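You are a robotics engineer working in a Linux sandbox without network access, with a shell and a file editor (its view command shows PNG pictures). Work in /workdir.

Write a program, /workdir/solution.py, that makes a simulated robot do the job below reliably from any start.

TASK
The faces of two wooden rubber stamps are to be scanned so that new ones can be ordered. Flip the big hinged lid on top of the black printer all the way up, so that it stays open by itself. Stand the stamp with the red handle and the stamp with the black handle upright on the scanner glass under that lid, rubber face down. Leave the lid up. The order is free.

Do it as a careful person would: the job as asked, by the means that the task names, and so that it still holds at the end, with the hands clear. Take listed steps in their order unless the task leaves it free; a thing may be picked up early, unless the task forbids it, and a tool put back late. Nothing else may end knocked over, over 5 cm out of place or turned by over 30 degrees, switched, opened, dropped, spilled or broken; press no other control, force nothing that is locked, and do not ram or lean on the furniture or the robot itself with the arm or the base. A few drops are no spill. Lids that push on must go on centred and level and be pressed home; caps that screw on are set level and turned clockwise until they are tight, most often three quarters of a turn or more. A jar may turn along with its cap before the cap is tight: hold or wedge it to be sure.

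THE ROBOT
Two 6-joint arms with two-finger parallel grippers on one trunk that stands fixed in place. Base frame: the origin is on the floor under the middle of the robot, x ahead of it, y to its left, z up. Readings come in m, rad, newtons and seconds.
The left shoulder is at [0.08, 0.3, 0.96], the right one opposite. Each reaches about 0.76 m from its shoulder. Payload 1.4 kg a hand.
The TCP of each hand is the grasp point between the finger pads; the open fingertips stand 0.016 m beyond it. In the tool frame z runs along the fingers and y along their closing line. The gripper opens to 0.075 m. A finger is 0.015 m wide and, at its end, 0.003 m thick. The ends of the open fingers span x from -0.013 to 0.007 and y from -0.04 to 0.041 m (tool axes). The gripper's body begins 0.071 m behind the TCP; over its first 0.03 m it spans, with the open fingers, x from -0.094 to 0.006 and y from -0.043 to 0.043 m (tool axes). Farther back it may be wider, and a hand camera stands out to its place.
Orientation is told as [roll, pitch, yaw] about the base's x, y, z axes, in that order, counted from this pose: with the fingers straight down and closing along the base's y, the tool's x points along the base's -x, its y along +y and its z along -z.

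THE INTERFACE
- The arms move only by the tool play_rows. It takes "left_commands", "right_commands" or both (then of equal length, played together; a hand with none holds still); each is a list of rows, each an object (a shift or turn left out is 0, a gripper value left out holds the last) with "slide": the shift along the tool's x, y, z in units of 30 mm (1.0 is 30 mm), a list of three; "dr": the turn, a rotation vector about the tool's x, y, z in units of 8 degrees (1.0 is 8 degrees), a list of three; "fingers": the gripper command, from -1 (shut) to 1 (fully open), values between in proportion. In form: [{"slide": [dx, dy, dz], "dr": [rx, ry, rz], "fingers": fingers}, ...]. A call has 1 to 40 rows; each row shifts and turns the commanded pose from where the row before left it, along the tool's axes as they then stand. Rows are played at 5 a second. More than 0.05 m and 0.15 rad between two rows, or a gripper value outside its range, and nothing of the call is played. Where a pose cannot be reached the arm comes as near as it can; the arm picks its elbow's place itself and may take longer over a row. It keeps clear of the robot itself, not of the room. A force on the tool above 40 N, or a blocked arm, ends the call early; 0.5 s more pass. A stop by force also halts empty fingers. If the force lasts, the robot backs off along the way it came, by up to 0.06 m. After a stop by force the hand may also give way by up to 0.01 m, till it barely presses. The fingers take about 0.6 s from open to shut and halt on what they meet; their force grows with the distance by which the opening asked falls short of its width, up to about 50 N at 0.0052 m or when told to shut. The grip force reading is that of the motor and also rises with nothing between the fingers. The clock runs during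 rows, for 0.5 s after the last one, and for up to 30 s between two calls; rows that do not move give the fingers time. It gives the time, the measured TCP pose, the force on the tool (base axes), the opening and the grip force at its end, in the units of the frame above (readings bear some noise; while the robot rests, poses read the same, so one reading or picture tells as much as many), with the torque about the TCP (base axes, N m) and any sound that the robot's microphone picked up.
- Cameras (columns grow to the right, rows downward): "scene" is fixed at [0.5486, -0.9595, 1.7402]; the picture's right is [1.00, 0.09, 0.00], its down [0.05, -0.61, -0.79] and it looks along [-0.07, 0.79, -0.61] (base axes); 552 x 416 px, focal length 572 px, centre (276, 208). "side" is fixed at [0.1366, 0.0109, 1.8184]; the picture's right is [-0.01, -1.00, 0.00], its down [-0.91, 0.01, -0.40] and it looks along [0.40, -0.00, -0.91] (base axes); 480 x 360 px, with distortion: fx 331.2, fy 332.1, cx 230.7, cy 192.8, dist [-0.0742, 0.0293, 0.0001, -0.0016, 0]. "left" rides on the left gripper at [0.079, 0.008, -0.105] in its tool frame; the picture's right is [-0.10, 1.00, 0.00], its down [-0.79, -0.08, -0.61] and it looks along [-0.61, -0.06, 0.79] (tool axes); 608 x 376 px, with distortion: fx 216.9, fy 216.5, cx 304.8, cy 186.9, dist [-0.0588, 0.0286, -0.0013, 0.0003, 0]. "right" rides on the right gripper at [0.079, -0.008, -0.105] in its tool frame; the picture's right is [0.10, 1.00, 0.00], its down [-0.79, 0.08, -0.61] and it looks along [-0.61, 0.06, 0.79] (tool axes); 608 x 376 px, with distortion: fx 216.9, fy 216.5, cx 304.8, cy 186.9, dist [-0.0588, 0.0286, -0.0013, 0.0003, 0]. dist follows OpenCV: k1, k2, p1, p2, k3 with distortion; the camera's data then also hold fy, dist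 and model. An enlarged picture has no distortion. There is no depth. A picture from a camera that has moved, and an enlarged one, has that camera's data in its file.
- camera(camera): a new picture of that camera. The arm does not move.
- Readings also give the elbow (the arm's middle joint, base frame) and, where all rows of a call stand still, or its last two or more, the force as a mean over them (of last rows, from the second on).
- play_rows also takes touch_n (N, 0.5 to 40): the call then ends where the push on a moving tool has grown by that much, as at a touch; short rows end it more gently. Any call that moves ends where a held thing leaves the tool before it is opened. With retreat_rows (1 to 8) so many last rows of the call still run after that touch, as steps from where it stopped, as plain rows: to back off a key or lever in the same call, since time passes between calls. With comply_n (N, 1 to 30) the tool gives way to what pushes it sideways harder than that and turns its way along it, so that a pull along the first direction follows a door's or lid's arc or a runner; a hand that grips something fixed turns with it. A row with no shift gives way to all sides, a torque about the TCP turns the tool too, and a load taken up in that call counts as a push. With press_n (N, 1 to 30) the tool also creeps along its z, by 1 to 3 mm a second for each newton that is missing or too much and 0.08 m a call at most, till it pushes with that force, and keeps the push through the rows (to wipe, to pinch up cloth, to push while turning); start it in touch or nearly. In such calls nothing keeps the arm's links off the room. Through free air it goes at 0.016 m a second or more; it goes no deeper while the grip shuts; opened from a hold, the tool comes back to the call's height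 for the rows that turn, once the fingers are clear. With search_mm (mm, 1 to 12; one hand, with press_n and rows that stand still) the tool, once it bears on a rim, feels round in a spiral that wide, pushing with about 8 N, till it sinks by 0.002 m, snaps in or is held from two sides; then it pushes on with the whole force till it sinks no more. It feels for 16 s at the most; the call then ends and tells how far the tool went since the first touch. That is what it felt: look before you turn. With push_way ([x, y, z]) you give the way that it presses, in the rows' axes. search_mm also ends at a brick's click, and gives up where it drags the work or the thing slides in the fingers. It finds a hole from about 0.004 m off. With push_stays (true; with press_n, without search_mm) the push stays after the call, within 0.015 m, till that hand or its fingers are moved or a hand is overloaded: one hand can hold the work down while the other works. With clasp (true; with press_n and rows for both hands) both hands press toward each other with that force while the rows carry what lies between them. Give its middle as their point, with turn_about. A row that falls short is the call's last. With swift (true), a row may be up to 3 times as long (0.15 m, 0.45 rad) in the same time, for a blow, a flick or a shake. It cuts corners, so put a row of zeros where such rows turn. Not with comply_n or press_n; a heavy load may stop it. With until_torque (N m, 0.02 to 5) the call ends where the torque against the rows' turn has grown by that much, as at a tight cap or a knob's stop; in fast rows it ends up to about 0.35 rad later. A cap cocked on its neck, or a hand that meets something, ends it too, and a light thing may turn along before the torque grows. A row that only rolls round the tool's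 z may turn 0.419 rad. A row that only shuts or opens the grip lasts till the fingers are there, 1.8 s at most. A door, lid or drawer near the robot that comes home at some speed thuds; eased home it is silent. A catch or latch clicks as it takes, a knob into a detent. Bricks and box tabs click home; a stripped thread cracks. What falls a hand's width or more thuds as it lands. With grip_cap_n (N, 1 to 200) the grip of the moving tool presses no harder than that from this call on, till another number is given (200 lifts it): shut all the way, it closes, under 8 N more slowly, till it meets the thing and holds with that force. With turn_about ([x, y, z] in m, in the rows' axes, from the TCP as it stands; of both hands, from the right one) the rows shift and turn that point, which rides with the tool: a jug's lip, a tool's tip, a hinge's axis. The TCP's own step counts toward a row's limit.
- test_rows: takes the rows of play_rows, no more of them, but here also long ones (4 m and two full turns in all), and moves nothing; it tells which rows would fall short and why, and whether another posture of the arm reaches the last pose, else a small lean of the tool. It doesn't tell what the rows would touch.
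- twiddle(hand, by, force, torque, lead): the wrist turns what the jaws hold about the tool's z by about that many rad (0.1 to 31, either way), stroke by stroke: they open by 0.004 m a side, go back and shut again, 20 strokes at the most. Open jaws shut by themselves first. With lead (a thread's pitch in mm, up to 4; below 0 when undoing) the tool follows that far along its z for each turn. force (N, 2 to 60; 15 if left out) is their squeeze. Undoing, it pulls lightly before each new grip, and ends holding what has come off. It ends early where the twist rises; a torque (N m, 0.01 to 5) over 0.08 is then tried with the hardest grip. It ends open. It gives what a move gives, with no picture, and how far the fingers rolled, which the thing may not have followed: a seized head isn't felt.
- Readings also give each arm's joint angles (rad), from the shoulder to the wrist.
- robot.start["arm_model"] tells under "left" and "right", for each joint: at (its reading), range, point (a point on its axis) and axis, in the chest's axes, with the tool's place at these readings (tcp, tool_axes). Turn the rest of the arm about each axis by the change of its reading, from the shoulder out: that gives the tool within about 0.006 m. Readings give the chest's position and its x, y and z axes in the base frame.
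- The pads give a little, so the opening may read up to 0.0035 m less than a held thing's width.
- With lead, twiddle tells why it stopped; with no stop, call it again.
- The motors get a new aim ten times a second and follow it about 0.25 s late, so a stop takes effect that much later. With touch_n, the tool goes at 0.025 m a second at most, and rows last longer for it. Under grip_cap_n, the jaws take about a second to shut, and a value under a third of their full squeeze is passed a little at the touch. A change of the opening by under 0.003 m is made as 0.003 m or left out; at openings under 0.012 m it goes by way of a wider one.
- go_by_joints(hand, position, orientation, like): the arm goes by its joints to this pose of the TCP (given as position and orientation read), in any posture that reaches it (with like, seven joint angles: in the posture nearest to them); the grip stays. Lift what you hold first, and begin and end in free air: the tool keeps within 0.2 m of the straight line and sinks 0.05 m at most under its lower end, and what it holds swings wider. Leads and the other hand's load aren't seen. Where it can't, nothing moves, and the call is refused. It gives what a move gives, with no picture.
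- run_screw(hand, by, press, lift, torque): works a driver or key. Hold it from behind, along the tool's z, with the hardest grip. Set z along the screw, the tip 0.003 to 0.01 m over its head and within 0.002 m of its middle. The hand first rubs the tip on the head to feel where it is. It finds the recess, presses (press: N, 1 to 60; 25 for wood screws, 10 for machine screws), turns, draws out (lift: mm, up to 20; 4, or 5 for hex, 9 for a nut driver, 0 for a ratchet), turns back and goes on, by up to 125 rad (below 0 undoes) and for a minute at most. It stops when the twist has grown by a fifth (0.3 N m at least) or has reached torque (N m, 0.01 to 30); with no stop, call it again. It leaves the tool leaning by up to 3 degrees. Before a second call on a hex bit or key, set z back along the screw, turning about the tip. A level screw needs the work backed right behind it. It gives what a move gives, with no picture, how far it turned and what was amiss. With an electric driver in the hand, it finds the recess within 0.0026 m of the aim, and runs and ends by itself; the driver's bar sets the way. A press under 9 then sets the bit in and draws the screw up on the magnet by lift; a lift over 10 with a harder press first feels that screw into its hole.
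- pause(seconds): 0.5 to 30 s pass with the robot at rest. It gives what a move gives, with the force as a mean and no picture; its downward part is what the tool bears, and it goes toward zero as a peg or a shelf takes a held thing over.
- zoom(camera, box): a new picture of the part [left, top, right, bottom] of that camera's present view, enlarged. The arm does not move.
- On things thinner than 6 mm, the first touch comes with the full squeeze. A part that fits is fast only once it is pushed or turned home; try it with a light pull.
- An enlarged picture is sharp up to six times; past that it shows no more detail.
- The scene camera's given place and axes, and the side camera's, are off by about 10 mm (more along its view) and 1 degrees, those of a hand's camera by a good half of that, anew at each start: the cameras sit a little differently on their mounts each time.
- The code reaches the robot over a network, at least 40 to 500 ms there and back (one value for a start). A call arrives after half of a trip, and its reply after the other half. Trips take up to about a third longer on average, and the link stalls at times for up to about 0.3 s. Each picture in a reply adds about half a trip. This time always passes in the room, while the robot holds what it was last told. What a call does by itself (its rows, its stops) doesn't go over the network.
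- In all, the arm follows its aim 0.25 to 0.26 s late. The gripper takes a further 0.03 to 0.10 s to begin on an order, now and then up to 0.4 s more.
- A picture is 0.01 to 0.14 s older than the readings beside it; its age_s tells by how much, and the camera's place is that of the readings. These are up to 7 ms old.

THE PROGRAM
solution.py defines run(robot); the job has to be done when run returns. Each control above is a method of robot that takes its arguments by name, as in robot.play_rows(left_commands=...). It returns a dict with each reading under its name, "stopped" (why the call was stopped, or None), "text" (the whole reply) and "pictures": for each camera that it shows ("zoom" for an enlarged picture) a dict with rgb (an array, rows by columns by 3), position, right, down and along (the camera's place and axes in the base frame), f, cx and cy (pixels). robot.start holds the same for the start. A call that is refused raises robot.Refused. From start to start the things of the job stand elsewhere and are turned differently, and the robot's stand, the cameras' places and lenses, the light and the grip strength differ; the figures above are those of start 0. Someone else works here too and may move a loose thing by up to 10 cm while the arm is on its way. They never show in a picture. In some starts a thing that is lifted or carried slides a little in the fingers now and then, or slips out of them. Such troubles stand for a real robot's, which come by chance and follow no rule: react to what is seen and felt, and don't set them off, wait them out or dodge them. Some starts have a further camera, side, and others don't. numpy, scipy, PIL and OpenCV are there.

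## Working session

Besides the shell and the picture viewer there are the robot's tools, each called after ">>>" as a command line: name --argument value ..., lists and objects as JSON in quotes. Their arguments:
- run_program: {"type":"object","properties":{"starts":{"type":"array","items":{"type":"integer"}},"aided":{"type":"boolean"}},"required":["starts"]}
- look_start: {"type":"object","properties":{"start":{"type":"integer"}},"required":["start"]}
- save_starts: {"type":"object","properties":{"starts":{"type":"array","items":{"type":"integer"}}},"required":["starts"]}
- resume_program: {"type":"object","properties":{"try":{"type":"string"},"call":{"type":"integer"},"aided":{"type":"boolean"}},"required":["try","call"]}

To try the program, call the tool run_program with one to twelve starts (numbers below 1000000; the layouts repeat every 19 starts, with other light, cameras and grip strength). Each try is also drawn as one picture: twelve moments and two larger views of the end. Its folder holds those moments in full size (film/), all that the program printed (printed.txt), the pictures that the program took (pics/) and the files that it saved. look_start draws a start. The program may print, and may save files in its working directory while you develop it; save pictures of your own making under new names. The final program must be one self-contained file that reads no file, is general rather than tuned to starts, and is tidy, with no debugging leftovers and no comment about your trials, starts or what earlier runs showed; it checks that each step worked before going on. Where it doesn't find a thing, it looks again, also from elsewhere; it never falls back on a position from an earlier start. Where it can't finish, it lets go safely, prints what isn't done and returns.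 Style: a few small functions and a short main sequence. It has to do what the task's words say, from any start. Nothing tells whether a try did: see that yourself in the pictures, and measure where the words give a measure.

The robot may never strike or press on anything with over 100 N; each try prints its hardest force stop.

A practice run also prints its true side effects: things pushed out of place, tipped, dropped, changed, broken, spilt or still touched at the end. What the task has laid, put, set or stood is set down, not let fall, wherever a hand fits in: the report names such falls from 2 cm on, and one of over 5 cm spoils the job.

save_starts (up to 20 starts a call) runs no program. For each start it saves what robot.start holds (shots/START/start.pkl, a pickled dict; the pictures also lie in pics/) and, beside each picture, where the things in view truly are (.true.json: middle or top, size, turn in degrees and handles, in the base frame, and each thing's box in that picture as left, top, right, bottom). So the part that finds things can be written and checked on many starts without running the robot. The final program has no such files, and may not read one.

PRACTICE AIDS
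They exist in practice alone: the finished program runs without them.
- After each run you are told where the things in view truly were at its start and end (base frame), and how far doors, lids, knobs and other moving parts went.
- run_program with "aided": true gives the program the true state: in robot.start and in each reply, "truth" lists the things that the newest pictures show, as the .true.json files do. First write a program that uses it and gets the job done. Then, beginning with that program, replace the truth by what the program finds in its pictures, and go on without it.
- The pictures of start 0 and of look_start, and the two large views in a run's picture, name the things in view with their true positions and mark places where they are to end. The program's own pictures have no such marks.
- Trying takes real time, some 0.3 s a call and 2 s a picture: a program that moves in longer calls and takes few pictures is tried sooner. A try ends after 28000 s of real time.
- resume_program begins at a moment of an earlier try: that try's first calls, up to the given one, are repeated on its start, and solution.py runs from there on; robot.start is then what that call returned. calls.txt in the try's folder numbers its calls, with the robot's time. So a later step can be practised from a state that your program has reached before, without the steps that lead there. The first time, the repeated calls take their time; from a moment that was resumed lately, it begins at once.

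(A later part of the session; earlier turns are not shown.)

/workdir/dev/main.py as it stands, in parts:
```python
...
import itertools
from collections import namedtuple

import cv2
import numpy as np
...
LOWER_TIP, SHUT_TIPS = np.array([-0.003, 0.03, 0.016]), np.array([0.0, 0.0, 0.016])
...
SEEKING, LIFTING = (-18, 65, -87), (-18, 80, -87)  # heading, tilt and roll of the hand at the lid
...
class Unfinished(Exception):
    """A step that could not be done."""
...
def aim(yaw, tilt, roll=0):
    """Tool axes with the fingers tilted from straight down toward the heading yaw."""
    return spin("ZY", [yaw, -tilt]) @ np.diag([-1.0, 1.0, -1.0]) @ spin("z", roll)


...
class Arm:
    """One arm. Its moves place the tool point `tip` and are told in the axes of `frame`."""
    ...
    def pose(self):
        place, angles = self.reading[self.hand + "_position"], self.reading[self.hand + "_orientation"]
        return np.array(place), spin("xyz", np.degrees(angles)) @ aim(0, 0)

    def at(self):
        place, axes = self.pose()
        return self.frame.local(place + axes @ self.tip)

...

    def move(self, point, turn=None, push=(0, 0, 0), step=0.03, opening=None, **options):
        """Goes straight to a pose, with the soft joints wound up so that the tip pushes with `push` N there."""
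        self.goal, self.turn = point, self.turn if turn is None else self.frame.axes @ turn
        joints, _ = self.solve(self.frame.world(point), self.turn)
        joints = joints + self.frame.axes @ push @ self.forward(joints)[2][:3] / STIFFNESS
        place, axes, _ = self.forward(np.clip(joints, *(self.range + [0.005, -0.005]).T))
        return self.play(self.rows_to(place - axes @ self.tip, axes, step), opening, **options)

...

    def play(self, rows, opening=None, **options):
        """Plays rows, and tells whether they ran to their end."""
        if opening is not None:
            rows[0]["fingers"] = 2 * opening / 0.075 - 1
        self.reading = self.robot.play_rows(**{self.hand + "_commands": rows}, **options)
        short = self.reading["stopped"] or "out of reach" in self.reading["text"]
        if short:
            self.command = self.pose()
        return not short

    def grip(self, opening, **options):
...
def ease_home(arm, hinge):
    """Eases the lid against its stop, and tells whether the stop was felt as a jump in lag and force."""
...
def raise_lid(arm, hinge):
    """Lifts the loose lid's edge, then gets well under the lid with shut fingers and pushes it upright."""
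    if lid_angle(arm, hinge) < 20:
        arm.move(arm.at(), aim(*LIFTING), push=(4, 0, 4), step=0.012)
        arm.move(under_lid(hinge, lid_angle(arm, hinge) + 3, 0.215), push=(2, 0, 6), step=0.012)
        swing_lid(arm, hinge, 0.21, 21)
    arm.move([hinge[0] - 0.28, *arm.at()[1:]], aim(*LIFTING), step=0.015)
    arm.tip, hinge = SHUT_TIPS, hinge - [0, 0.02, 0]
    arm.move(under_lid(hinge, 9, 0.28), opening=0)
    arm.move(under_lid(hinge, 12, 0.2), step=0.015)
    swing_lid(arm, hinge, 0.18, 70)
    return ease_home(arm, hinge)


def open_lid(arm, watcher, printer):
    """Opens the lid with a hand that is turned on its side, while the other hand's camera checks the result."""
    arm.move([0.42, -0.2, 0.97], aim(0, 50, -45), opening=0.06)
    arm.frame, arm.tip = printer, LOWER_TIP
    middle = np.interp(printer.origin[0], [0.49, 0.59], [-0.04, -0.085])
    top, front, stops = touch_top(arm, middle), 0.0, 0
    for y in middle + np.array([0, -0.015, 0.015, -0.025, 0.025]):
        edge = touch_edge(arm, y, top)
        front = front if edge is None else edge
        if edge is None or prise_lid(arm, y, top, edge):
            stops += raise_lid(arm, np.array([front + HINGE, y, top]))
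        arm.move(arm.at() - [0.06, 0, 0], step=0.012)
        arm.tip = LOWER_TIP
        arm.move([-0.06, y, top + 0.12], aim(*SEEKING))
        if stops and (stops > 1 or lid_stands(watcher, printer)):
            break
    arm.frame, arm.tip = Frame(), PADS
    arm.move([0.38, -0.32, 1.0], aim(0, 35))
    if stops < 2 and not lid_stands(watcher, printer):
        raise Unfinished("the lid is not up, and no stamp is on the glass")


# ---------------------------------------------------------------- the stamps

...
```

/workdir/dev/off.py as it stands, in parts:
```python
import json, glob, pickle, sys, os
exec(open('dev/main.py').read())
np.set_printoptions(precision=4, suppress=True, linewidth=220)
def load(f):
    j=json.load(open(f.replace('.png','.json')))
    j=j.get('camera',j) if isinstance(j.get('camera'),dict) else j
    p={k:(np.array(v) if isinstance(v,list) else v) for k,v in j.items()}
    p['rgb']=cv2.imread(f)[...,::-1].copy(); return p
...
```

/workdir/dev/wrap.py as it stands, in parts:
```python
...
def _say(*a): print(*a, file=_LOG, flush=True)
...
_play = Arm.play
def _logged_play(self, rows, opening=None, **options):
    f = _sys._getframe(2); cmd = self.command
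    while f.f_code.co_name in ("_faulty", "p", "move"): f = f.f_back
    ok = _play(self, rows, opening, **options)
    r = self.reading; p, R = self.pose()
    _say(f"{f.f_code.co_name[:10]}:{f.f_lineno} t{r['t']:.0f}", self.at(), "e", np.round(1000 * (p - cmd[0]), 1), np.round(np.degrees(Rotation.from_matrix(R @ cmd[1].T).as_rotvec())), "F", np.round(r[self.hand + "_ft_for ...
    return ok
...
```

```bash
cd /workdir && for r in 056 057 062 063; do python3 -c "
import json;d=json.load(open('runs/${r}_start4017/pics/000_right.json'));print({k:d[k] for k in d if k in('position','along')})"; done; grep "^open_lid\|^touch_top\|^prise" runs/057_start4017/log.txt | cut -c1-130 | head -26
```

```text
{'position': [0.3165, -0.3109, 0.9896], 'along': [0.6071, 0.0562, -0.7927]}
{'position': [0.3165, -0.3109, 0.9896], 'along': [0.6071, 0.0562, -0.7927]}
{'position': [0.3165, -0.3109, 0.9896], 'along': [0.6071, 0.0562, -0.7927]}
{'position': [0.3165, -0.3109, 0.9896], 'along': [0.6071, 0.0562, -0.7927]}
open_lid:602 t16 [ 0.4213 -0.2002  0.9682] e [ 1.2 -0.2 -1.7] [ 0.  1. -0.] F [-0. -1. -0.] w 0.06 el127  lid -0.0 piv [0.839, -0.
touch_top:515 t18 [ 0.0299 -0.0808  0.045 ] e [-4.9  3.3  0.1] [0. 0. 0.] F [-7. -3.  0.] w 0.06 el95  lid -0.0 piv [0.839, -0.152
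touch_top:516 t21 [ 0.0439 -0.0791 -0.0042] e [ 6.4  4.6 30.3] [ 1. -4. -1.] F [-4. -1.  6.] w 0.0597 el97  lid -0.0 piv [0.839, -
touch_top:518 t23 [ 0.0322 -0.0835  0.0173] e [-2.5  1.1 -8.3] [-1.  1.  0.] F [-1.  0. -3.] w 0.06 el96  lid -0.0 piv [0.839, -0.
prise_lid:535 t47 [ 0.0112 -0.0846 -0.0279] e [-3.3  1.2 31.2] [-2. -3. -3.] F [-11.   2.  10.] w 0.0596 el104  lid 0.0 piv [0.839
prise_lid:538 t51 [ 0.0113 -0.084  -0.0256] e [-17.1  -6.4 -12.1] [-5.  4. -3.] F [-7.  1. -2.] w 0.06 el104  lid 0.0 piv [0.839, 
prise_lid:540 t52 [ 0.0134 -0.0827 -0.0254] e [-16.6  -9.5 -26.3] [-4.  7. -3.] F [-6.  1.  2.] w 0.0603 el111  lid 0.1 piv [0.839
prise_lid:544 t54 [ 0.0162 -0.0809 -0.0262] e [ -8.    0.1 -25.4] [-1.  5. -1.] F [-5.  1.  2.] w 0.0602 el121  lid 0.0 piv [0.839
prise_lid:544 t55 [ 0.0167 -0.0831 -0.0234] e [-11.8   1.5 -26.4] [-3.  5. -1.] F [-8.  1. -5.] w 0.06 el123  lid 1.1 piv [0.84, -
prise_lid:544 t57 [ 0.0179 -0.0826 -0.0209] e [-15.4   4.7 -49.6] [-3.  8.  1.] F [-13.   1.  -3.] w 0.06 el126  lid 2.3 piv [0.84
prise_lid:544 t58 [ 0.0176 -0.083  -0.0192] e [-18.3   2.7 -63.3] [-3. 11.  1.] F [-10.   0.  -3.] w 0.0601 el126  lid 2.5 piv [0.
prise_lid:544 t61 [ 0.0232 -0.0827 -0.015 ] e [ -5.5  -2.2 -20.6] [-1.  4. -0.] F [-2. -0. -1.] w 0.0602 el121  lid 2.6 piv [0.841
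prise_lid:544 t63 [ 0.028  -0.0822 -0.0203] e [ -6.4   1.8 -34.1] [-2.  6.  0.] F [ 2.  2. -8.] w 0.0602 el121  lid 2.6 piv [0.841
prise_lid:544 t65 [ 0.0291 -0.0811 -0.02  ] e [-14.8   7.5 -51.8] [-6. 10.  1.] F [-9.  3. -0.] w 0.0603 el123  lid 4.1 piv [0.842
prise_lid:544 t66 [ 0.029  -0.0812 -0.0187] e [-19.4   5.3 -82.6] [-8. 15.  1.] F [-10.   1.  -8.] w 0.0606 el123  lid 4.1 piv [0.
prise_lid:544 t69 [ 0.0332 -0.0829 -0.0129] e [ -6.9  -2.1 -19.4] [-1.  4. -1.] F [-6. -1.  1.] w 0.0602 el118  lid 3.3 piv [0.842
prise_lid:544 t71 [ 0.0372 -0.0816 -0.0203] e [ -6.8   2.9 -36.2] [-3.  6.  0.] F [ 0.  2. -7.] w 0.0601 el119  lid 3.5 piv [0.842
prise_lid:544 t72 [ 0.0396 -0.0816 -0.0181] e [-13.1   8.5 -48.7] [-11.   9.   1.] F [-6.  5.  0.] w 0.0614 el120  lid 5.6 piv [0.
prise_lid:544 t75 [ 0.0422 -0.0808 -0.005 ] e [-17.2   6.8 -90.4] [-13.  16.   1.] F [-17.  -1.  -6.] w 0.0616 el120  lid 8.2 piv 
prise_lid:544 t77 [ 0.0468 -0.0804 -0.0007] e [ -6.4 -17.4 -30. ] [38.  2.  1.] F [-0.  0.  0.] w 0.06 el119 stopped in row 3 (rig
prise_lid:544 t78 [ 0.0521 -0.0867  0.0059] e [ -6.1  -2.7 -23.1] [-0.  3.  0.] F [-6. -1. -2.] w 0.0601 el117  lid 10.4 piv [0.84
open_lid:611 t134 [ 0.1871 -0.1065  0.1729] e [-0.6 -5.  -0.2] [ 0. -0. -0.] F [ 9.  1. -3.] w 0.0 el77  lid 88.0 piv [0.846, -0.1
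open_lid:613 t137 [-0.056  -0.0882  0.1124] e [ 3.5 -4.1 -3.4] [ 0. -1.  0.] F [-1. -3. -3.] w 0.0 el112  lid 88.0 piv [0.846, -0.
open_lid:617 t143 [ 0.3817 -0.3214  1.0008] e [ 1.6 -1.4  0.8] [ 0. -2.  0.] F [4. 1. 4.] w 0.0 el117  lid 88.0 piv [0.846, -0.152
```

```bash
cd /workdir && grep -h "stopped in row" runs/0[3-6]*/log.txt | sed -E 's/^([a-z_]+):[0-9]+ .*stopped in row [0-9]+ /\1 /; s/ lid [-0-9.]+ piv.*//; s/ (paid|true) \[.*//; s/[0-9]+(\.[0-9]+)?/N/g' | sort | uniq -c | sort -rn | head; ls runs/0[3-6]*/log.txt | wc -l; grep -B1 -A3 "stopped in row" runs/062_start4017/log.txt | cut -c1-260
```

```text
     21 close_in (left hand): the arm was blocked (forearm on something outside); the comm
     10 prise_lid (right hand): the held thing left the tool; the commanded pose is now the
      8 close_in (left hand): the arm was blocked (forearm on something outside); the com
      7 close_in (left hand): the force on the tool passed its limit at N N (the reading
      5 ease_home (right hand): the force on the tool passed its limit at N N (the reading
      4 raise_lid (right hand): the held thing left the tool; the commanded pose is now the
      3 stand_up (left hand): the held thing left the tool; the commanded pose is now the 
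      3 close_in (left hand): the arm was blocked (hand on something outside); the command
      2 prise_lid (right hand): the arm was blocked (hand on something outside); the comman
      1 withdraw (left hand): the force on the tool passed its limit at N N (the readings
39
prise_lid:553 t83 [ 0.0417 -0.0805 -0.0091] e [-17.4   7.1 -94.3] [-13.  17.   1.] F [-13.   1.  -8.] u28/6 w 0.0617 el120  lid 7.3 piv [0.843, -0.152] | paid [0.433, 0.215, 0.754] y44 t0 | true [0.533, 0.302, 0.754] y100 t0
prise_lid:553 t85 [ 0.0458 -0.0798 -0.0029] e [ -6.6 -16.6 -28. ] [37.  3.  2.] F [-0.  0.  0.] u32/38 w 0.06 el119 stopped in row 3 (right hand): the held thing left the tool; the commanded pose is now the lid 10.1 piv [0.843, -0.152] | paid [0.433, 0.215, 0.
prise_lid:553 t87 [ 0.0507 -0.0868  0.0051] e [ -6.7  -2.6 -21.8] [-1.  3.  0.] F [-6. -1. -4.] u32/6 w 0.0602 el117  lid 10.1 piv [0.843, -0.152] | paid [0.433, 0.215, 0.754] y44 t0 | true [0.533, 0.302, 0.754] y100 t0
== prise_lid True
raise_lid:598 t88 [ 0.0511 -0.0936  0.0177] e [-13.1 -11.2 -31.9] [-3.  6. -1.] F [-14.  -5.  -1.] u6/3 w 0.0603 el103  lid 11.5 piv [0.844, -0.152] | paid [0.433, 0.215, 0.754] y44 t0 | true [0.533, 0.302, 0.754] y100 t0
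```

```bash
cd /workdir && python3 - <<'EOF'
s = open('dev/main.py').read()
def rep(a, b):
    global s
    assert s.count(a) == 1, (s.count(a), a)
    s = s.replace(a, b)
rep("from collections import namedtuple\n", "from collections import namedtuple\nfrom contextlib import suppress\n")
rep("step=0.03, opening=None, **options):", "step=0.03, opening=None):")
rep("axes, step), opening, **options)", "axes, step), opening, pushing=any(push))")
rep('''    def play(self, rows, opening=None, **options):
        """Plays rows, and tells whether they ran to their end."""''', '''    def play(self, rows, opening=None, pushing=False, **options):
        """Plays rows, and tells whether they ran to their end. A stop unwinds a push, a joint's limit does not."""''')
rep('''        short = self.reading["stopped"] or "out of reach" in self.reading["text"]
        if short:
            self.command = self.pose()
        return not short
''', '''        stopped, short = self.reading["stopped"], "out of reach" in self.reading["text"]
        if stopped or (short and not pushing):
            self.command = self.pose()
        return not (stopped or short)

    def anchor(self):
        """In free air, makes the robot's command and the record of it the same again; stops leave them apart."""
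        place, angles, joints = (self.reading[self.hand + name] for name in ("_position", "_orientation", "_joint angles"))
        with suppress(self.robot.Refused):
            command = self.pose()
            self.reading = self.robot.go_by_joints(hand=self.hand, position=place, orientation=angles, like=joints)
            self.command = command
''')
rep('''aim(*LIFTING), step=0.015)
    arm.tip, hinge = SHUT_TIPS''', '''aim(*LIFTING), step=0.015)
    arm.anchor()
    arm.tip, hinge = SHUT_TIPS''')
rep('''    return ease_home(arm, hinge)
''', '''    still_under = np.linalg.norm(arm.at() - hinge) < 0.22
    return still_under and ease_home(arm, hinge)
''')
rep('''        arm.move([-0.06, y, top + 0.12], aim(*SEEKING))
''', '''        arm.move([-0.06, y, top + 0.12], aim(*SEEKING))
        arm.anchor()
''')
rep('''        raise Unfinished("the lid is not up, and no stamp is on the glass")
''', '''        raise Unfinished("the lid is not up, and no stamp is on the glass")
    if not stops:
        print("Not done: the lid stands open, but was not felt to reach its stop")
''')
open('dev/main.py', 'w').write(s)
w = open('dev/wrap.py').read()
w = w.replace("def _logged_play(self, rows, opening=None, **options):", "def _logged_play(self, rows, opening=None, pushing=False, **options):").replace("_play(self, rows, opening, **options)", "_play(self, rows, opening, pushing, **options)")
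w += '''
_anchor = Arm.anchor
def _logged_anchor(self):
    p, t, old = self.pose()[0], self.reading["t"], self.command[0]; _anchor(self)
    _say("anchor", "off", np.round(1000 * (p - old), 1), "moved", np.round(1000 * (self.pose()[0] - p), 1), "dt %.1f" % (self.reading["t"] - t), self.reading["stopped"] or "")
Arm.anchor = _logged_anchor
'''
open('dev/wrap.py', 'w').write(w)
EOF
diff dev/main_v12.py dev/main.py; cat dev/main.py dev/wrap.py > solution.py; python3 -c "import ast;ast.parse(open('solution.py').read())"
```

```text
8a9
> from contextlib import suppress
170c171
<     def move(self, point, turn=None, push=(0, 0, 0), step=0.03, opening=None, **options):
---
>     def move(self, point, turn=None, push=(0, 0, 0), step=0.03, opening=None):
176c177
<         return self.play(self.rows_to(place - axes @ self.tip, axes, step), opening, **options)
---
>         return self.play(self.rows_to(place - axes @ self.tip, axes, step), opening, pushing=any(push))
196,197c197,198
<     def play(self, rows, opening=None, **options):
<         """Plays rows, and tells whether they ran to their end."""
---
>     def play(self, rows, opening=None, pushing=False, **options):
>         """Plays rows, and tells whether they ran to their end. A stop unwinds a push, a joint's limit does not."""
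201,202c202,203
<         short = self.reading["stopped"] or "out of reach" in self.reading["text"]
<         if short:
---
>         stopped, short = self.reading["stopped"], "out of reach" in self.reading["text"]
>         if stopped or (short and not pushing):
204c205,213
<         return not short
---
>         return not (stopped or short)
> 
>     def anchor(self):
>         """In free air, makes the robot's command and the record of it the same again; stops leave them apart."""
>         place, angles, joints = (self.reading[self.hand + name] for name in ("_position", "_orientation", "_joint angles"))
>         with suppress(self.robot.Refused):
>             command = self.pose()
>             self.reading = self.robot.go_by_joints(hand=self.hand, position=place, orientation=angles, like=joints)
>             self.command = command
592a602
>     arm.anchor()
597c607,608
<     return ease_home(arm, hinge)
---
>     still_under = np.linalg.norm(arm.at() - hinge) < 0.22
>     return still_under and ease_home(arm, hinge)
613a625
>         arm.anchor()
619a632,633
>     if not stops:
>         print("Not done: the lid stands open, but was not felt to reach its stop")
```

```bash
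cd /workdir && cat dev/main.py dev/wrap.py > solution.py && cat >> solution.py <<'EOF'

_prise = prise_lid; _N = []
def prise_lid(arm, *a):
    ok = _prise(arm, *a)
    if ok and not _N:
        _N.append(1); arm.move(arm.at(), push=(8, 0, 8), step=0.008); arm.command = arm.pose(); _say("FAULT desync")
    return ok
def place_stamps(*a): pass
EOF
```

```text
(no output)
```

>>> run_program --starts '[4011,4017,4003]' --aided true

```text
start 4011: the program ran to its end; ended at 129 s after 80 calls; force stops 1, the hardest at 40 N; side effects: none; picture: runs/064_start4011/film.png
truly, at the start (base frame, m): scanner lid middle [0.714, -0.12, 0.855], turned to -0.0 degrees (shut 0.0, open 88.0); paid stamp middle [0.41, 0.15, 0.754], turned 158.0 degrees; scanner glass top [0.713, -0.12, 0.842], turned -90.0 degrees; true copy stamp middle [0.592, 0.072, 0.754], turned -146.0 degrees; printer power key middle [0.611, -0.304, 0.864], slid to -0.0 (shut 0.0, open 0.002); paper slip middle [0.474, -0.145, 0.72], its own corners [[0.465, -0.195, 0.72], [0.524, -0.13, 0.72], [0.484, -0.094, 0.72], [0.425, -0.159, 0.72]], 100% lying open; printer copy key middle [0.637, -0.304, 0.864], slid to -0.0 (shut 0.0, open 0.002); printer output flap middle [0.585, -0.152, 0.787], turned to 0.0 degrees (shut 0.0, open 88.0); printer test page key middle [0.663, -0.304, 0.864], slid to -0.0 (shut 0.0, open 0.002); handwritten note middle [0.595, -0.454, 0.75], its own corners [[0.502, -0.502, 0.75], [0.676, -0.521, 0.75], [0.688, -0.406, 0.75], [0.514, -0.388, 0.75]], 100% lying open; printer head cleaning key middle [0.689, -0.304, 0.864], slid to -0.0 (shut 0.0, open 0.002); paper cassette middle [0.659, -0.152, 0.734], slid to 0.0 (shut 0.0, open 0.165);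 wad of copy paper middle [0.673, -0.152, 0.733], turned -90.0 degrees; usb lead middle [0.594, -0.593, 0.768]; printer middle [0.731, -0.152, 0.794], turned -90.0 degrees; printer cord middle [0.78, -0.388, 0.763]
truly, at the end (base frame, m): scanner lid middle [0.834, -0.119, 0.987], turned to 88.0 degrees (shut 0.0, open 88.0); paid stamp middle [0.41, 0.15, 0.754], turned 158.0 degrees; scanner glass top [0.719, -0.122, 0.842], turned -89.0 degrees; true copy stamp middle [0.592, 0.072, 0.754], turned -146.0 degrees; printer power key middle [0.621, -0.307, 0.864], slid to -0.0 (shut 0.0, open 0.002); printer copy key middle [0.647, -0.307, 0.864], slid to -0.0 (shut 0.0, open 0.002); printer test page key middle [0.673, -0.306, 0.864], slid to -0.0 (shut 0.0, open 0.002); printer output flap middle [0.592, -0.156, 0.787], turned to 0.0 degrees (shut 0.0, open 88.0); paper slip middle [0.474, -0.145, 0.72], its own corners [[0.465, -0.195, 0.72], [0.524, -0.13, 0.72], [0.484, -0.094, 0.72], [0.425, -0.159, 0.72]], 100% lying open; printer head cleaning key middle [0.698, -0.306, 0.864], slid to -0.0 (shut 0.0, open 0.002); handwritten note middle [0.595, -0.454, 0.75], its own corners [[0.502, -0.502, 0.75], [0.676, -0.52, 0.75], [0.688, -0.406, 0.75], [0.514, -0.388, 0.75]], 100% lying open; usb lead middle [0.594, -0.593, 0.768]; paper cassette middle [0.666, -0.155, 0.734], slid to 0.0 (shut 0.0, open 0.165); power strip switch middle [0.717, -0.476, 0.783], turned to 12.0 degrees (shut -12.0, open 12.0); wad of copy paper middle [0.68, -0.154, 0.733], turned -89.0 degrees; calculator zero key middle [0.511, -0.687, 0.781], slid to -0.0 (shut 0.0, open 0.002)
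truly, parts that move: scanner lid turns from 0 (shut) to 88 (open) degrees: -0 at the start, -0 to 88 on the way, 88 at the end; printer power key slides from 0 (shut) to 2 (open) mm: -0 at the start, -0 to -0 on the way, -0 at the end; printer copy key slides from 0 (shut) to 2 (open) mm: -0 at the start, -0 to -0 on the way, -0 at the end; printer output flap turns from 0 (shut) to 88 (open) degrees: 0 at the start, 0 to 0 on the way, 0 at the end; printer test page key slides from 0 (shut) to 2 (open) mm: -0 at the start, -0 to -0 on the way, -0 at the end; printer head cleaning key slides from 0 (shut) to 2 (open) mm: -0 at the start, -0 to -0 on the way, -0 at the end; paper cassette slides from 0 (shut) to 165 (open) mm: 0 at the start, 0 to 0 on the way, 0 at the end; ink port flap turns from 0 (shut) to 100 (open) degrees: -0 at the start, -0 to -0 on the way, -0 at the end

start 4017: the program ran to its end; ended at 145 s after 84 calls; force stops 0; side effects: none; picture: runs/064_start4017/film.png
truly, at the start (base frame, m): scanner lid middle [0.714, -0.12, 0.855], turned to -0.0 degrees (shut 0.0, open 88.0); paid stamp middle [0.433, 0.215, 0.754], turned 44.0 degrees; scanner glass top [0.713, -0.12, 0.842], turned -90.0 degrees; true copy stamp middle [0.533, 0.302, 0.754], turned 100.0 degrees; printer power key middle [0.611, -0.304, 0.864], slid to -0.0 (shut 0.0, open 0.002); paper slip middle [0.474, -0.145, 0.72], its own corners [[0.465, -0.195, 0.72], [0.524, -0.13, 0.72], [0.484, -0.094, 0.72], [0.425, -0.159, 0.72]], 100% lying open; printer copy key middle [0.637, -0.304, 0.864], slid to -0.0 (shut 0.0, open 0.002); printer output flap middle [0.585, -0.152, 0.787], turned to 0.0 degrees (shut 0.0, open 88.0); printer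 test page key middle [0.663, -0.304, 0.864], slid to -0.0 (shut 0.0, open 0.002); handwritten note middle [0.595, -0.454, 0.75], its own corners [[0.502, -0.502, 0.75], [0.676, -0.521, 0.75], [0.688, -0.406, 0.75], [0.514, -0.388, 0.75]], 100% lying open; printer head cleaning key middle [0.689, -0.304, 0.864], slid to -0.0 (shut 0.0, open 0.002); paper cassette middle [0.659, -0.152, 0.734], slid to 0.0 (shut 0.0, open 0.165); wad of copy paper middle [0.673, -0.152, 0.733], turned -90.0 degrees; usb lead middle [0.594, -0.593, 0.768]; power strip switch middle [0.717, -0.481, 0.783], turned to 12.0 degrees (shut -12.0, open 12.0); printer middle [0.731, -0.152, 0.794], turned -90.0 degrees
truly, at the end (base frame, m): scanner lid middle [0.833, -0.119, 0.987], turned to 88.0 degrees (shut 0.0, open 88.0); paid stamp middle [0.433, 0.215, 0.754], turned 44.0 degrees; scanner glass top [0.718, -0.121, 0.842], turned -89.0 degrees; true copy stamp middle [0.533, 0.302, 0.754], turned 100.0 degrees; printer power key middle [0.618, -0.307, 0.864], slid to -0.0 (shut 0.0, open 0.002); printer copy key middle [0.644, -0.306, 0.864], slid to -0.0 (shut 0.0, open 0.002); printer test page key middle [0.67, -0.306, 0.864], slid to -0.0 (shut 0.0, open 0.002); printer output flap middle [0.591, -0.155, 0.787], turned to 0.0 degrees (shut 0.0, open 88.0); paper slip middle [0.474, -0.145, 0.72], its own corners [[0.465, -0.195, 0.72], [0.524, -0.13, 0.72], [0.484, -0.094, 0.72], [0.425, -0.159, 0.72]], 100% lying open; printer head cleaning key middle [0.696, -0.306, 0.864], slid to -0.0 (shut 0.0, open 0.002); handwritten note middle [0.595, -0.454, 0.75], its own corners [[0.502, -0.502, 0.75], [0.676, -0.521, 0.75], [0.688, -0.406, 0.75], [0.514, -0.388, 0.75]], 100% lying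 open; usb lead middle [0.594, -0.593, 0.768]; paper cassette middle [0.665, -0.154, 0.734], slid to 0.0 (shut 0.0, open 0.165); power strip switch middle [0.717, -0.481, 0.783], turned to 12.0 degrees (shut -12.0, open 12.0); wad of copy paper middle [0.678, -0.154, 0.733], turned -89.0 degrees; calculator zero key middle [0.511, -0.687, 0.781], slid to -0.0 (shut 0.0, open 0.002)
truly, parts that move: scanner lid turns from 0 (shut) to 88 (open) degrees: -0 at the start, -0 to 88 on the way, 88 at the end; printer power key slides from 0 (shut) to 2 (open) mm: -0 at the start, -0 to -0 on the way, -0 at the end; printer copy key slides from 0 (shut) to 2 (open) mm: -0 at the start, -0 to -0 on the way, -0 at the end; printer output flap turns from 0 (shut) to 88 (open) degrees: 0 at the start, 0 to 0 on the way, 0 at the end; printer test page key slides from 0 (shut) to 2 (open) mm: -0 at the start, -0 to -0 on the way, -0 at the end; printer head cleaning key slides from 0 (shut) to 2 (open) mm: -0 at the start, -0 to -0 on the way, -0 at the end; paper cassette slides from 0 (shut) to 165 (open) mm: 0 at the start, 0 to 0 on the way, 0 at the end; power strip switch turns from -12 (shut) to 12 (open) degrees: 12 at the start, 12 to 12 on the way, 12 at the end

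start 4003: the program ran to its end; ended at 141 s after 75 calls; force stops 0; side effects: none; picture: runs/064_start4003/film.png
truly, at the start (base frame, m): scanner lid middle [0.664, -0.12, 0.855], turned to -0.0 degrees (shut 0.0, open 88.0); paid stamp middle [0.402, 0.121, 0.754], turned -138.0 degrees; scanner glass top [0.663, -0.12, 0.842], turned -90.0 degrees; true copy stamp middle [0.499, 0.304, 0.754], turned -42.0 degrees; printer power key middle [0.561, -0.304, 0.864], slid to -0.0 (shut 0.0, open 0.002); printer copy key middle [0.587, -0.304, 0.864], slid to -0.0 (shut 0.0, open 0.002); printer test page key middle [0.613, -0.304, 0.864], slid to -0.0 (shut 0.0, open 0.002); printer output flap middle [0.535, -0.152, 0.787], turned to 0.0 degrees (shut 0.0, open 88.0); paper slip middle [0.424, -0.145, 0.72], its own corners [[0.415, -0.195, 0.72], [0.474, -0.13, 0.72], [0.434, -0.094, 0.72], [0.375, -0.159, 0.72]], 100% lying open; printer head cleaning key middle [0.639, -0.304, 0.864], slid to -0.0 (shut 0.0, open 0.002); handwritten note middle [0.545, -0.454, 0.75], its own corners [[0.452, -0.502, 0.75], [0.626, -0.521, 0.75], [0.638, -0.406, 0.75], [0.464, -0.388, 0.75]], 100% lying open; paper cassette middle [0.609, -0.152, 0.734], slid to 0.0 (shut 0.0, open 0.165); wad of copy paper middle [0.623, -0.152, 0.733], turned -90.0 degrees; power strip switch middle [0.667, -0.481, 0.783], turned to 12.0 degrees (shut -12.0, open 12.0); usb lead middle [0.544, -0.593, 0.768]; printer middle [0.681, -0.152, 0.794], turned -90.0 degrees
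truly, at the end (base frame, m): scanner lid middle [0.779, -0.119, 0.987], turned to 88.0 degrees (shut 0.0, open 88.0); paid stamp middle [0.402, 0.121, 0.754], turned -138.0 degrees; scanner glass top [0.665, -0.12, 0.842], turned -90.0 degrees; true copy stamp middle [0.499, 0.304, 0.754], turned -42.0 degrees; printer power key middle [0.563, -0.305, 0.864], slid to -0.0 (shut 0.0, open 0.002); printer copy key middle [0.589, -0.305, 0.864], slid to -0.0 (shut 0.0, open 0.002); printer test page key middle [0.615, -0.305, 0.864], slid to -0.0 (shut 0.0, open 0.002); printer head cleaning key middle [0.641, -0.304, 0.864], slid to -0.0 (shut 0.0, open 0.002); printer output flap middle [0.537, -0.153, 0.787], turned to 0.0 degrees (shut 0.0, open 88.0); handwritten note middle [0.545, -0.454, 0.75], its own corners [[0.452, -0.502, 0.75], [0.626, -0.521, 0.75], [0.638, -0.406, 0.75], [0.464, -0.388, 0.75]], 100% lying open; paper slip middle [0.424, -0.145, 0.72], its own corners [[0.415, -0.195, 0.72], [0.474, -0.13, 0.72], [0.434, -0.094, 0.72], [0.375, -0.159, 0.72]], 100% lying open; paper cassette middle [0.611, -0.153, 0.734], slid to 0.0 (shut 0.0, open 0.165); usb lead middle [0.544, -0.593, 0.768]; power strip switch middle [0.667, -0.481, 0.783], turned to 12.0 degrees (shut -12.0, open 12.0); wad of copy paper middle [0.625, -0.152, 0.733], turned -90.0 degrees; printer plug middle [0.711, -0.471, 0.784], turned 12.0 degrees
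truly, parts that move: scanner lid turns from 0 (shut) to 88 (open) degrees: -0 at the start, -0 to 88 on the way, 88 at the end; printer power key slides from 0 (shut) to 2 (open) mm: -0 at the start, -0 to -0 on the way, -0 at the end; printer copy key slides from 0 (shut) to 2 (open) mm: -0 at the start, -0 to -0 on the way, -0 at the end; printer test page key slides from 0 (shut) to 2 (open) mm: -0 at the start, -0 to -0 on the way, -0 at the end; printer output flap turns from 0 (shut) to 88 (open) degrees: 0 at the start, 0 to 0 on the way, 0 at the end; printer head cleaning key slides from 0 (shut) to 2 (open) mm: -0 at the start, -0 to -0 on the way, -0 at the end; paper cassette slides from 0 (shut) to 165 (open) mm: 0 at the start, 0 to 0 on the way, 0 at the end; power strip switch turns from -12 (shut) to 12 (open) degrees: 12 at the start, 12 to 12 on the way, 12 at the end
```

```bash
cd /workdir && for r in 064_start4011 064_start4017 064_start4003; do echo "## $r"; sed -n '/FAULT/,$p' runs/$r/log.txt | sed -E 's/ piv \[([0-9.]+),.*/ \1/; s/  +/ /g; s/ w 0\.0[0-9]*//; s/\] \[[-0-9. ]*\] F/] F/' | awk '/^ease/{n++; if(n>3) delete a[n-3]; a[n]=$0; next} {if(n){for(i=n-2;i<=n;i++) if(i in a) print a[i]; n=0; delete a} print}' | cut -c1-170; done
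```

```text
## 064_start4011
FAULT desync
raise_lid:601 t72 [ 0.0461 -0.0828 0.1108] e [ 56.9 -24.9 26.5] F [0. 1. 2.] j4 -1.14 el119 stopped in row 3 (right hand): the held thing left the tool; the commanded pos
anchor off [0. 0. 0.] moved [ 0. -0.5 0.2] dt 0.9 
raise_lid:604 t75 [-0.0177 -0.1044 0.0277] e [ 0.8 -0.3 4.7] F [-3. -2. 4.] j4 -1.04 el122 lid 34.5 0.84
raise_lid:605 t77 [ 0.0586 -0.105 0.0258] e [-2.8 -0.8 4.8] F [-5. -3. 2.] j4 -0.88 el102 lid 34.5 0.84
swing_lid:578 t79 [ 0.0916 -0.1022 0.0687] e [ -4.5 0.2 -16.8] F [-3. 0. -3.] j4 -0.74 el92 lid 34.7 0.84
swing_lid:578 t81 [ 0.109 -0.0985 0.0774] e [ -5.7 4.9 -40.9] F [ 2. 2. -4.] j4 -0.81 el96 lid 34.7 0.84
swing_lid:578 t82 [ 0.117 -0.0997 0.0792] e [ -8.4 3.7 -69.4] F [-10. -0. -3.] j4 -0.82 el96 lid 36.5 0.84
swing_lid:578 t83 [ 0.1243 -0.0997 0.0907] e [ -4.9 3.7 -89.3] F [-3. 1. -8.] j4 -0.85 el95 lid 40.8 0.84
swing_lid:578 t84 [ 0.137 -0.1004 0.1135] e [ -0.1 4.4 -91.1] F [ 1. 2. -8.] j4 -0.87 el93 lid 49.1 0.84
swing_lid:578 t86 [ 0.1586 -0.1017 0.1451] e [ 2.5 6.5 -67.9] F [-12. -0. -2.] j4 -0.87 el88 lid 61.2 0.84
swing_lid:578 t87 [ 0.1903 -0.1019 0.1617] e [ -0.4 11.8 -35.4] F [-12. 2. -1.] j4 -0.87 el76 lid 72.6 0.84
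ease_home:588 t113 [ 0.2423 -0.0996 0.1729] e [-3.4 2.5 10.6] F [-22. -2. 0.] j4 -0.68 el47 lid 88.0 0.843
ease_home:588 t114 [ 0.2443 -0.0996 0.1731] e [-3.4 2.6 10.8] F [-22. -2. 1.] j4 -0.66 el45 lid 88.0 0.844
ease_home:588 t115 [ 0.2442 -0.0988 0.1752] e [-5.2 3.3 12.6] F [-6. 0. 0.] j4 -0.68 el44 stopped in row 2 (right hand): the force on the tool passed its limit at 40 N (t
== raise_lid True
open_lid:622 t117 [ 0.1874 -0.1019 0.1619] e [ 3.1 -3.1 -12.7] F [ 8. 0. -3.] j4 -0.86 el78 lid 88.0 0.846
open_lid:624 t119 [-0.0602 -0.0874 0.11 ] e [ 1.4 -2.8 -6.7] F [ 2. -0. -3.] j4 0.06 el109 lid 88.0 0.846
anchor off [ 1.4 -2.8 -6.7] moved [ 0.7 -0.1 0.2] dt 0.9 
lid_stands:515 t122 [0.4261 0.282 1.0488] e [ 6. 2. -1.1] F [3. 0. 3.] j4 0.34 el122 lid 88.0 0.846
== lid_stands True
open_lid:629 t126 [ 0.3831 -0.32 1.0013] e [3.2 0.1 1.3] F [5. 0. 3.] j4 0.72 el115 lid 88.0 0.846
lid_stands:515 t126 [0.426 0.2819 1.0486] e [ 5.9 1.9 -1.3] F [3. 0. 2.] j4 0.34 el122 lid 88.0 0.846
== lid_stands True
run:775 t128 [0.3838 0.2986 1.0182] e [ 3.8 -1.5 -1.8] F [-5. -0. -4.] j4 0.90 el105 lid 88.0 0.846
## 064_start4017
FAULT desync
raise_lid:601 t85 [ 0.0419 -0.0837 0.0741] e [ 52.2 -27.4 5.4] F [ 1. -0. -1.] j4 -1.10 el119 stopped in row 3 (right hand): the held thing left the tool; the commanded p
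anchor off [0. 0. 0.] moved [0.1 0. 0.9] dt 1.0 
raise_lid:604 t89 [-0.015 -0.1039 0.0275] e [1.8 0.3 5.2] F [-0. -1. 0.] j4 -1.05 el122 lid 26.7 0.843
raise_lid:605 t91 [ 0.0603 -0.1019 0.0255] e [-3. 2.2 5.2] F [-6. -2. 2.] j4 -0.87 el101 lid 26.7 0.843
swing_lid:578 t93 [ 0.0896 -0.1019 0.0671] e [ -8.5 0.9 -18.4] F [-10. -1. -2.] j4 -0.77 el93 lid 32.9 0.843
swing_lid:578 t94 [ 0.11 -0.0982 0.0764] e [ -5.5 5.1 -42. ] F [ 4. 5. -7.] j4 -0.81 el95 lid 33.9 0.843
swing_lid:578 t96 [ 0.1198 -0.0992 0.0809] e [ -7.3 3.9 -68. ] F [-7. 2. -6.] j4 -0.83 el95 lid 36.8 0.843
swing_lid:578 t97 [ 0.1278 -0.0991 0.0933] e [ -5. 4.2 -85.6] F [-3. 1. -5.] j4 -0.85 el94 lid 41.5 0.843
swing_lid:578 t99 [ 0.1414 -0.0996 0.1147] e [ -0.3 4.9 -87.6] F [-8. -0. -6.] j4 -0.86 el92 lid 49.5 0.843
swing_lid:578 t100 [ 0.162 -0.0999 0.1358] e [ 1. 8.3 -73.4] F [-14. 0. -3.] j4 -0.86 el86 lid 59.4 0.843
swing_lid:578 t101 [ 0.1886 -0.1004 0.1512] e [ -0.7 12.3 -47.9] F [-16. -0. -2.] j4 -0.85 el77 lid 69.6 0.843
ease_home:588 t128 [ 0.2426 -0.0985 0.1658] e [-2.9 2.2 14. ] F [-17. -1. 1.] j4 -0.67 el45 lid 88.0 0.843
ease_home:588 t130 [ 0.2437 -0.0985 0.1656] e [-4. 2.2 13.7] F [-19. -1. 0.] j4 -0.67 el44 lid 88.0 0.843
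ease_home:588 t131 [ 0.2453 -0.0984 0.1657] e [-4.4 2.4 13.7] F [-23. -1. 1.] j4 -0.66 el42 lid 88.0 0.844
== raise_lid True
open_lid:622 t133 [ 0.1872 -0.1011 0.154 ] e [ 2. -2.7 -11.4] F [12. 2. -4.] j4 -0.89 el77 lid 88.0 0.845
open_lid:624 t135 [-0.0614 -0.0862 0.1135] e [-1.3 -1.8 -2.6] F [ 4. 0. -2.] j4 -0.02 el111 lid 88.0 0.845
anchor off [-1.3 -1.8 -2.6] moved [ 0.3 -0.6 -0.4] dt 1.0 
lid_stands:515 t138 [0.421 0.2763 1.0492] e [ 1.1 -3.5 -0.9] F [5. 1. 3.] j4 0.35 el122 lid 88.0 0.845
== lid_stands True
open_lid:629 t142 [ 0.3824 -0.3189 0.9996] e [ 2.4 1.1 -0.3] F [-1. 1. -3.] j4 0.72 el115 lid 88.0 0.845
lid_stands:515 t143 [0.4211 0.276 1.049 ] e [ 1.2 -3.8 -1.1] F [2. 1. 1.] j4 0.35 el123 lid 88.0 0.845
== lid_stands True
run:775 t145 [0.3823 0.2968 1.0192] e [ 2.3 -3.3 -0.7] F [-4. 0. -3.] j4 0.91 el105 lid 88.0 0.845
## 064_start4003
FAULT desync
raise_lid:598 t81 [ 0.0551 -0.0642 0.0746] e [-6.4 -4.1 -2.3] F [ -1. -3. -10.] j4 -1.04 el115 lid 25.4 0.79
raise_lid:599 t83 [ 0.0533 -0.0582 0.1543] e [-14.5 1.9 10.7] F [ 3. 0. -7.] j4 -0.91 el112 lid 42.1 0.79
swing_lid:578 t84 [ 0.0534 -0.0585 0.1555] e [-11.6 1.4 56. ] F [-7. -2. 2.] j4 -0.94 el112 lid 42.5 0.79
raise_lid:601 t87 [-0.038 -0.0542 0.1984] e [-14.8 1.9 39.9] F [ 6. 3. -1.] j4 -0.78 el128 lid 42.5 0.79
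anchor off [-14.8 1.9 39.9] moved [ 0.6 -0.6 -0.5] dt 1.1 
raise_lid:604 t90 [-0.0312 -0.083 0.0254] e [-2.2 0.7 0.7] F [-2. -0. 4.] j4 -1.14 el134 lid 42.5 0.79
raise_lid:605 t92 [ 0.049 -0.0836 0.0277] e [-2. 0.2 4.7] F [-4. -2. 2.] j4 -0.99 el115 lid 42.5 0.79
swing_lid:578 t94 [ 0.0835 -0.0809 0.0755] e [ -2.6 0.8 -10. ] F [ 0. -0. -3.] j4 -0.88 el107 lid 42.5 0.79
swing_lid:578 t96 [ 0.1055 -0.0806 0.1052] e [ -1.7 2.4 -14.6] F [ 1. 2. -2.] j4 -0.97 el109 lid 42.5 0.79
swing_lid:578 t98 [ 0.1218 -0.0818 0.1016] e [ -9.3 1.5 -42.7] F [-14. -1. -0.] j4 -0.96 el109 lid 45.4 0.79
swing_lid:578 t99 [ 0.1324 -0.0823 0.1141] e [ -6. 1.1 -55.1] F [-10. -1. -3.] j4 -0.96 el107 lid 51.1 0.79
swing_lid:578 t101 [ 0.1498 -0.0835 0.1304] e [ -2.2 1.7 -56. ] F [-14. -2. -2.] j4 -0.98 el102 lid 59.9 0.79
swing_lid:578 t102 [ 0.1737 -0.0851 0.1456] e [ -1. 3.3 -44.6] F [-11. -1. -0.] j4 -0.98 el96 lid 70.5 0.79
swing_lid:578 t103 [ 0.1832 -0.0859 0.15 ] e [ -1.4 4.1 -39.4] F [-12. -1. -3.] j4 -0.99 el93 lid 74.4 0.79
ease_home:588 t122 [ 0.218 -0.0874 0.1575] e [-3.3 -1.6 7.2] F [-10. -1. 1.] j4 -0.98 el79 lid 87.6 0.79
ease_home:588 t124 [ 0.2192 -0.0872 0.1573] e [-4.1 -1.4 7.2] F [-19. -2. 1.] j4 -0.98 el78 lid 88.0 0.79
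ease_home:588 t125 [ 0.2204 -0.0873 0.1573] e [-4.8 -1.4 7.2] F [-17. -2. 1.] j4 -0.98 el78 lid 88.0 0.791
== raise_lid True
open_lid:622 t127 [ 0.1631 -0.0901 0.1473] e [ 2.7 -2.5 -9.6] F [ 6. 1. -3.] j4 -1.12 el99 lid 88.0 0.791
open_lid:624 t130 [-0.0593 -0.0652 0.1105] e [ 1.3 -1. -8.4] F [ 2. 0. -2.] j4 -0.01 el119 lid 88.0 0.791
anchor off [ 1.3 -1. -8.4] moved [ 0.2 0. -0.4] dt 1.1 
lid_stands:515 t133 [0.4214 0.2809 1.0484] e [ 1.3 0.8 -1.6] F [-1. 0. -1.] j4 0.34 el123 lid 88.0 0.791
== lid_stands True
open_lid:629 t137 [ 0.3825 -0.3203 0.9991] e [ 2.4 -0.2 -0.9] F [4. 0. 0.] j4 0.73 el115 lid 88.0 0.791
lid_stands:515 t138 [0.4213 0.2805 1.0483] e [ 1.2 0.4 -1.7] F [1. 0. 2.] j4 0.34 el123 lid 88.0 0.791
== lid_stands True
run:775 t141 [0.3799 0.2986 1.0184] e [-0.2 -1.4 -1.6] F [-6. 0. -6.] j4 0.90 el106 lid 88.0 0.791
```

```bash
cd /workdir && python3 - <<'EOF'
s = open('dev/main.py').read()
a = '''    arm.move([hinge[0] - 0.28, *arm.at()[1:]], aim(*LIFTING), step=0.015)
'''
b = '''    clear = [hinge[0] - 0.28, *arm.at()[1:]]
    if not arm.move(clear, aim(*LIFTING), step=0.015):  # a call ends early where the lid leaves the finger
        arm.move(clear, step=0.015)
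'''
assert s.count(a) == 1
open('dev/main.py', 'w').write(s.replace(a, b))
print([(n, n % 19) for n in range(5016, 5036)])
EOF
cp dev/main.py dev/main_v13.py; cat dev/main.py dev/wrap.py > solution.py
python3 - <<'EOF'
import pickle, glob, json
for s in range(19):
    f = glob.glob(f'/workdir/shots/{s}/**/*scene*.true.json', recursive=True)[0]
    t = json.load(open(f))
    t = t if isinstance(t, list) else t.get('things', t)
    print(s, [(x.get('centre') or x.get('middle')) for x in t if x['name'] == 'scanner lid'], end='; ')
EOF
```

```text
[(5016, 0), (5017, 1), (5018, 2), (5019, 3), (5020, 4), (5021, 5), (5022, 6), (5023, 7), (5024, 8), (5025, 9), (5026, 10), (5027, 11), (5028, 12), (5029, 13), (5030, 14), (5031, 15), (5032, 16), (5033, 17), (5034, 18), (5035, 0)]
0 [[0.664, -0.07, 0.855]]; 1 [[0.664, -0.12, 0.855]]; 2 [[0.714, -0.12, 0.855]]; 3 [[0.664, -0.12, 0.855]]; 4 [[0.714, -0.12, 0.855]]; 5 [[0.714, -0.07, 0.855]]; 6 [[0.664, -0.07, 0.855]]; 7 [[0.664, -0.07, 0.855]]; 8 [[0.714, -0.12, 0.855]]; 9 [[0.714, -0.07, 0.855]]; 10 [[0.714, -0.07, 0.855]]; 11 [[0.664, -0.07, 0.855]]; 12 [[0.614, -0.07, 0.855]]; 13 [[0.664, -0.12, 0.855]]; 14 [[0.614, -0.02, 0.855]]; 15 [[0.664, -0.12, 0.855]]; 16 [[0.664, -0.07, 0.855]]; 17 [[0.714, -0.02, 0.855]]; 18 [[0.714, -0.07, 0.855]]; 
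```

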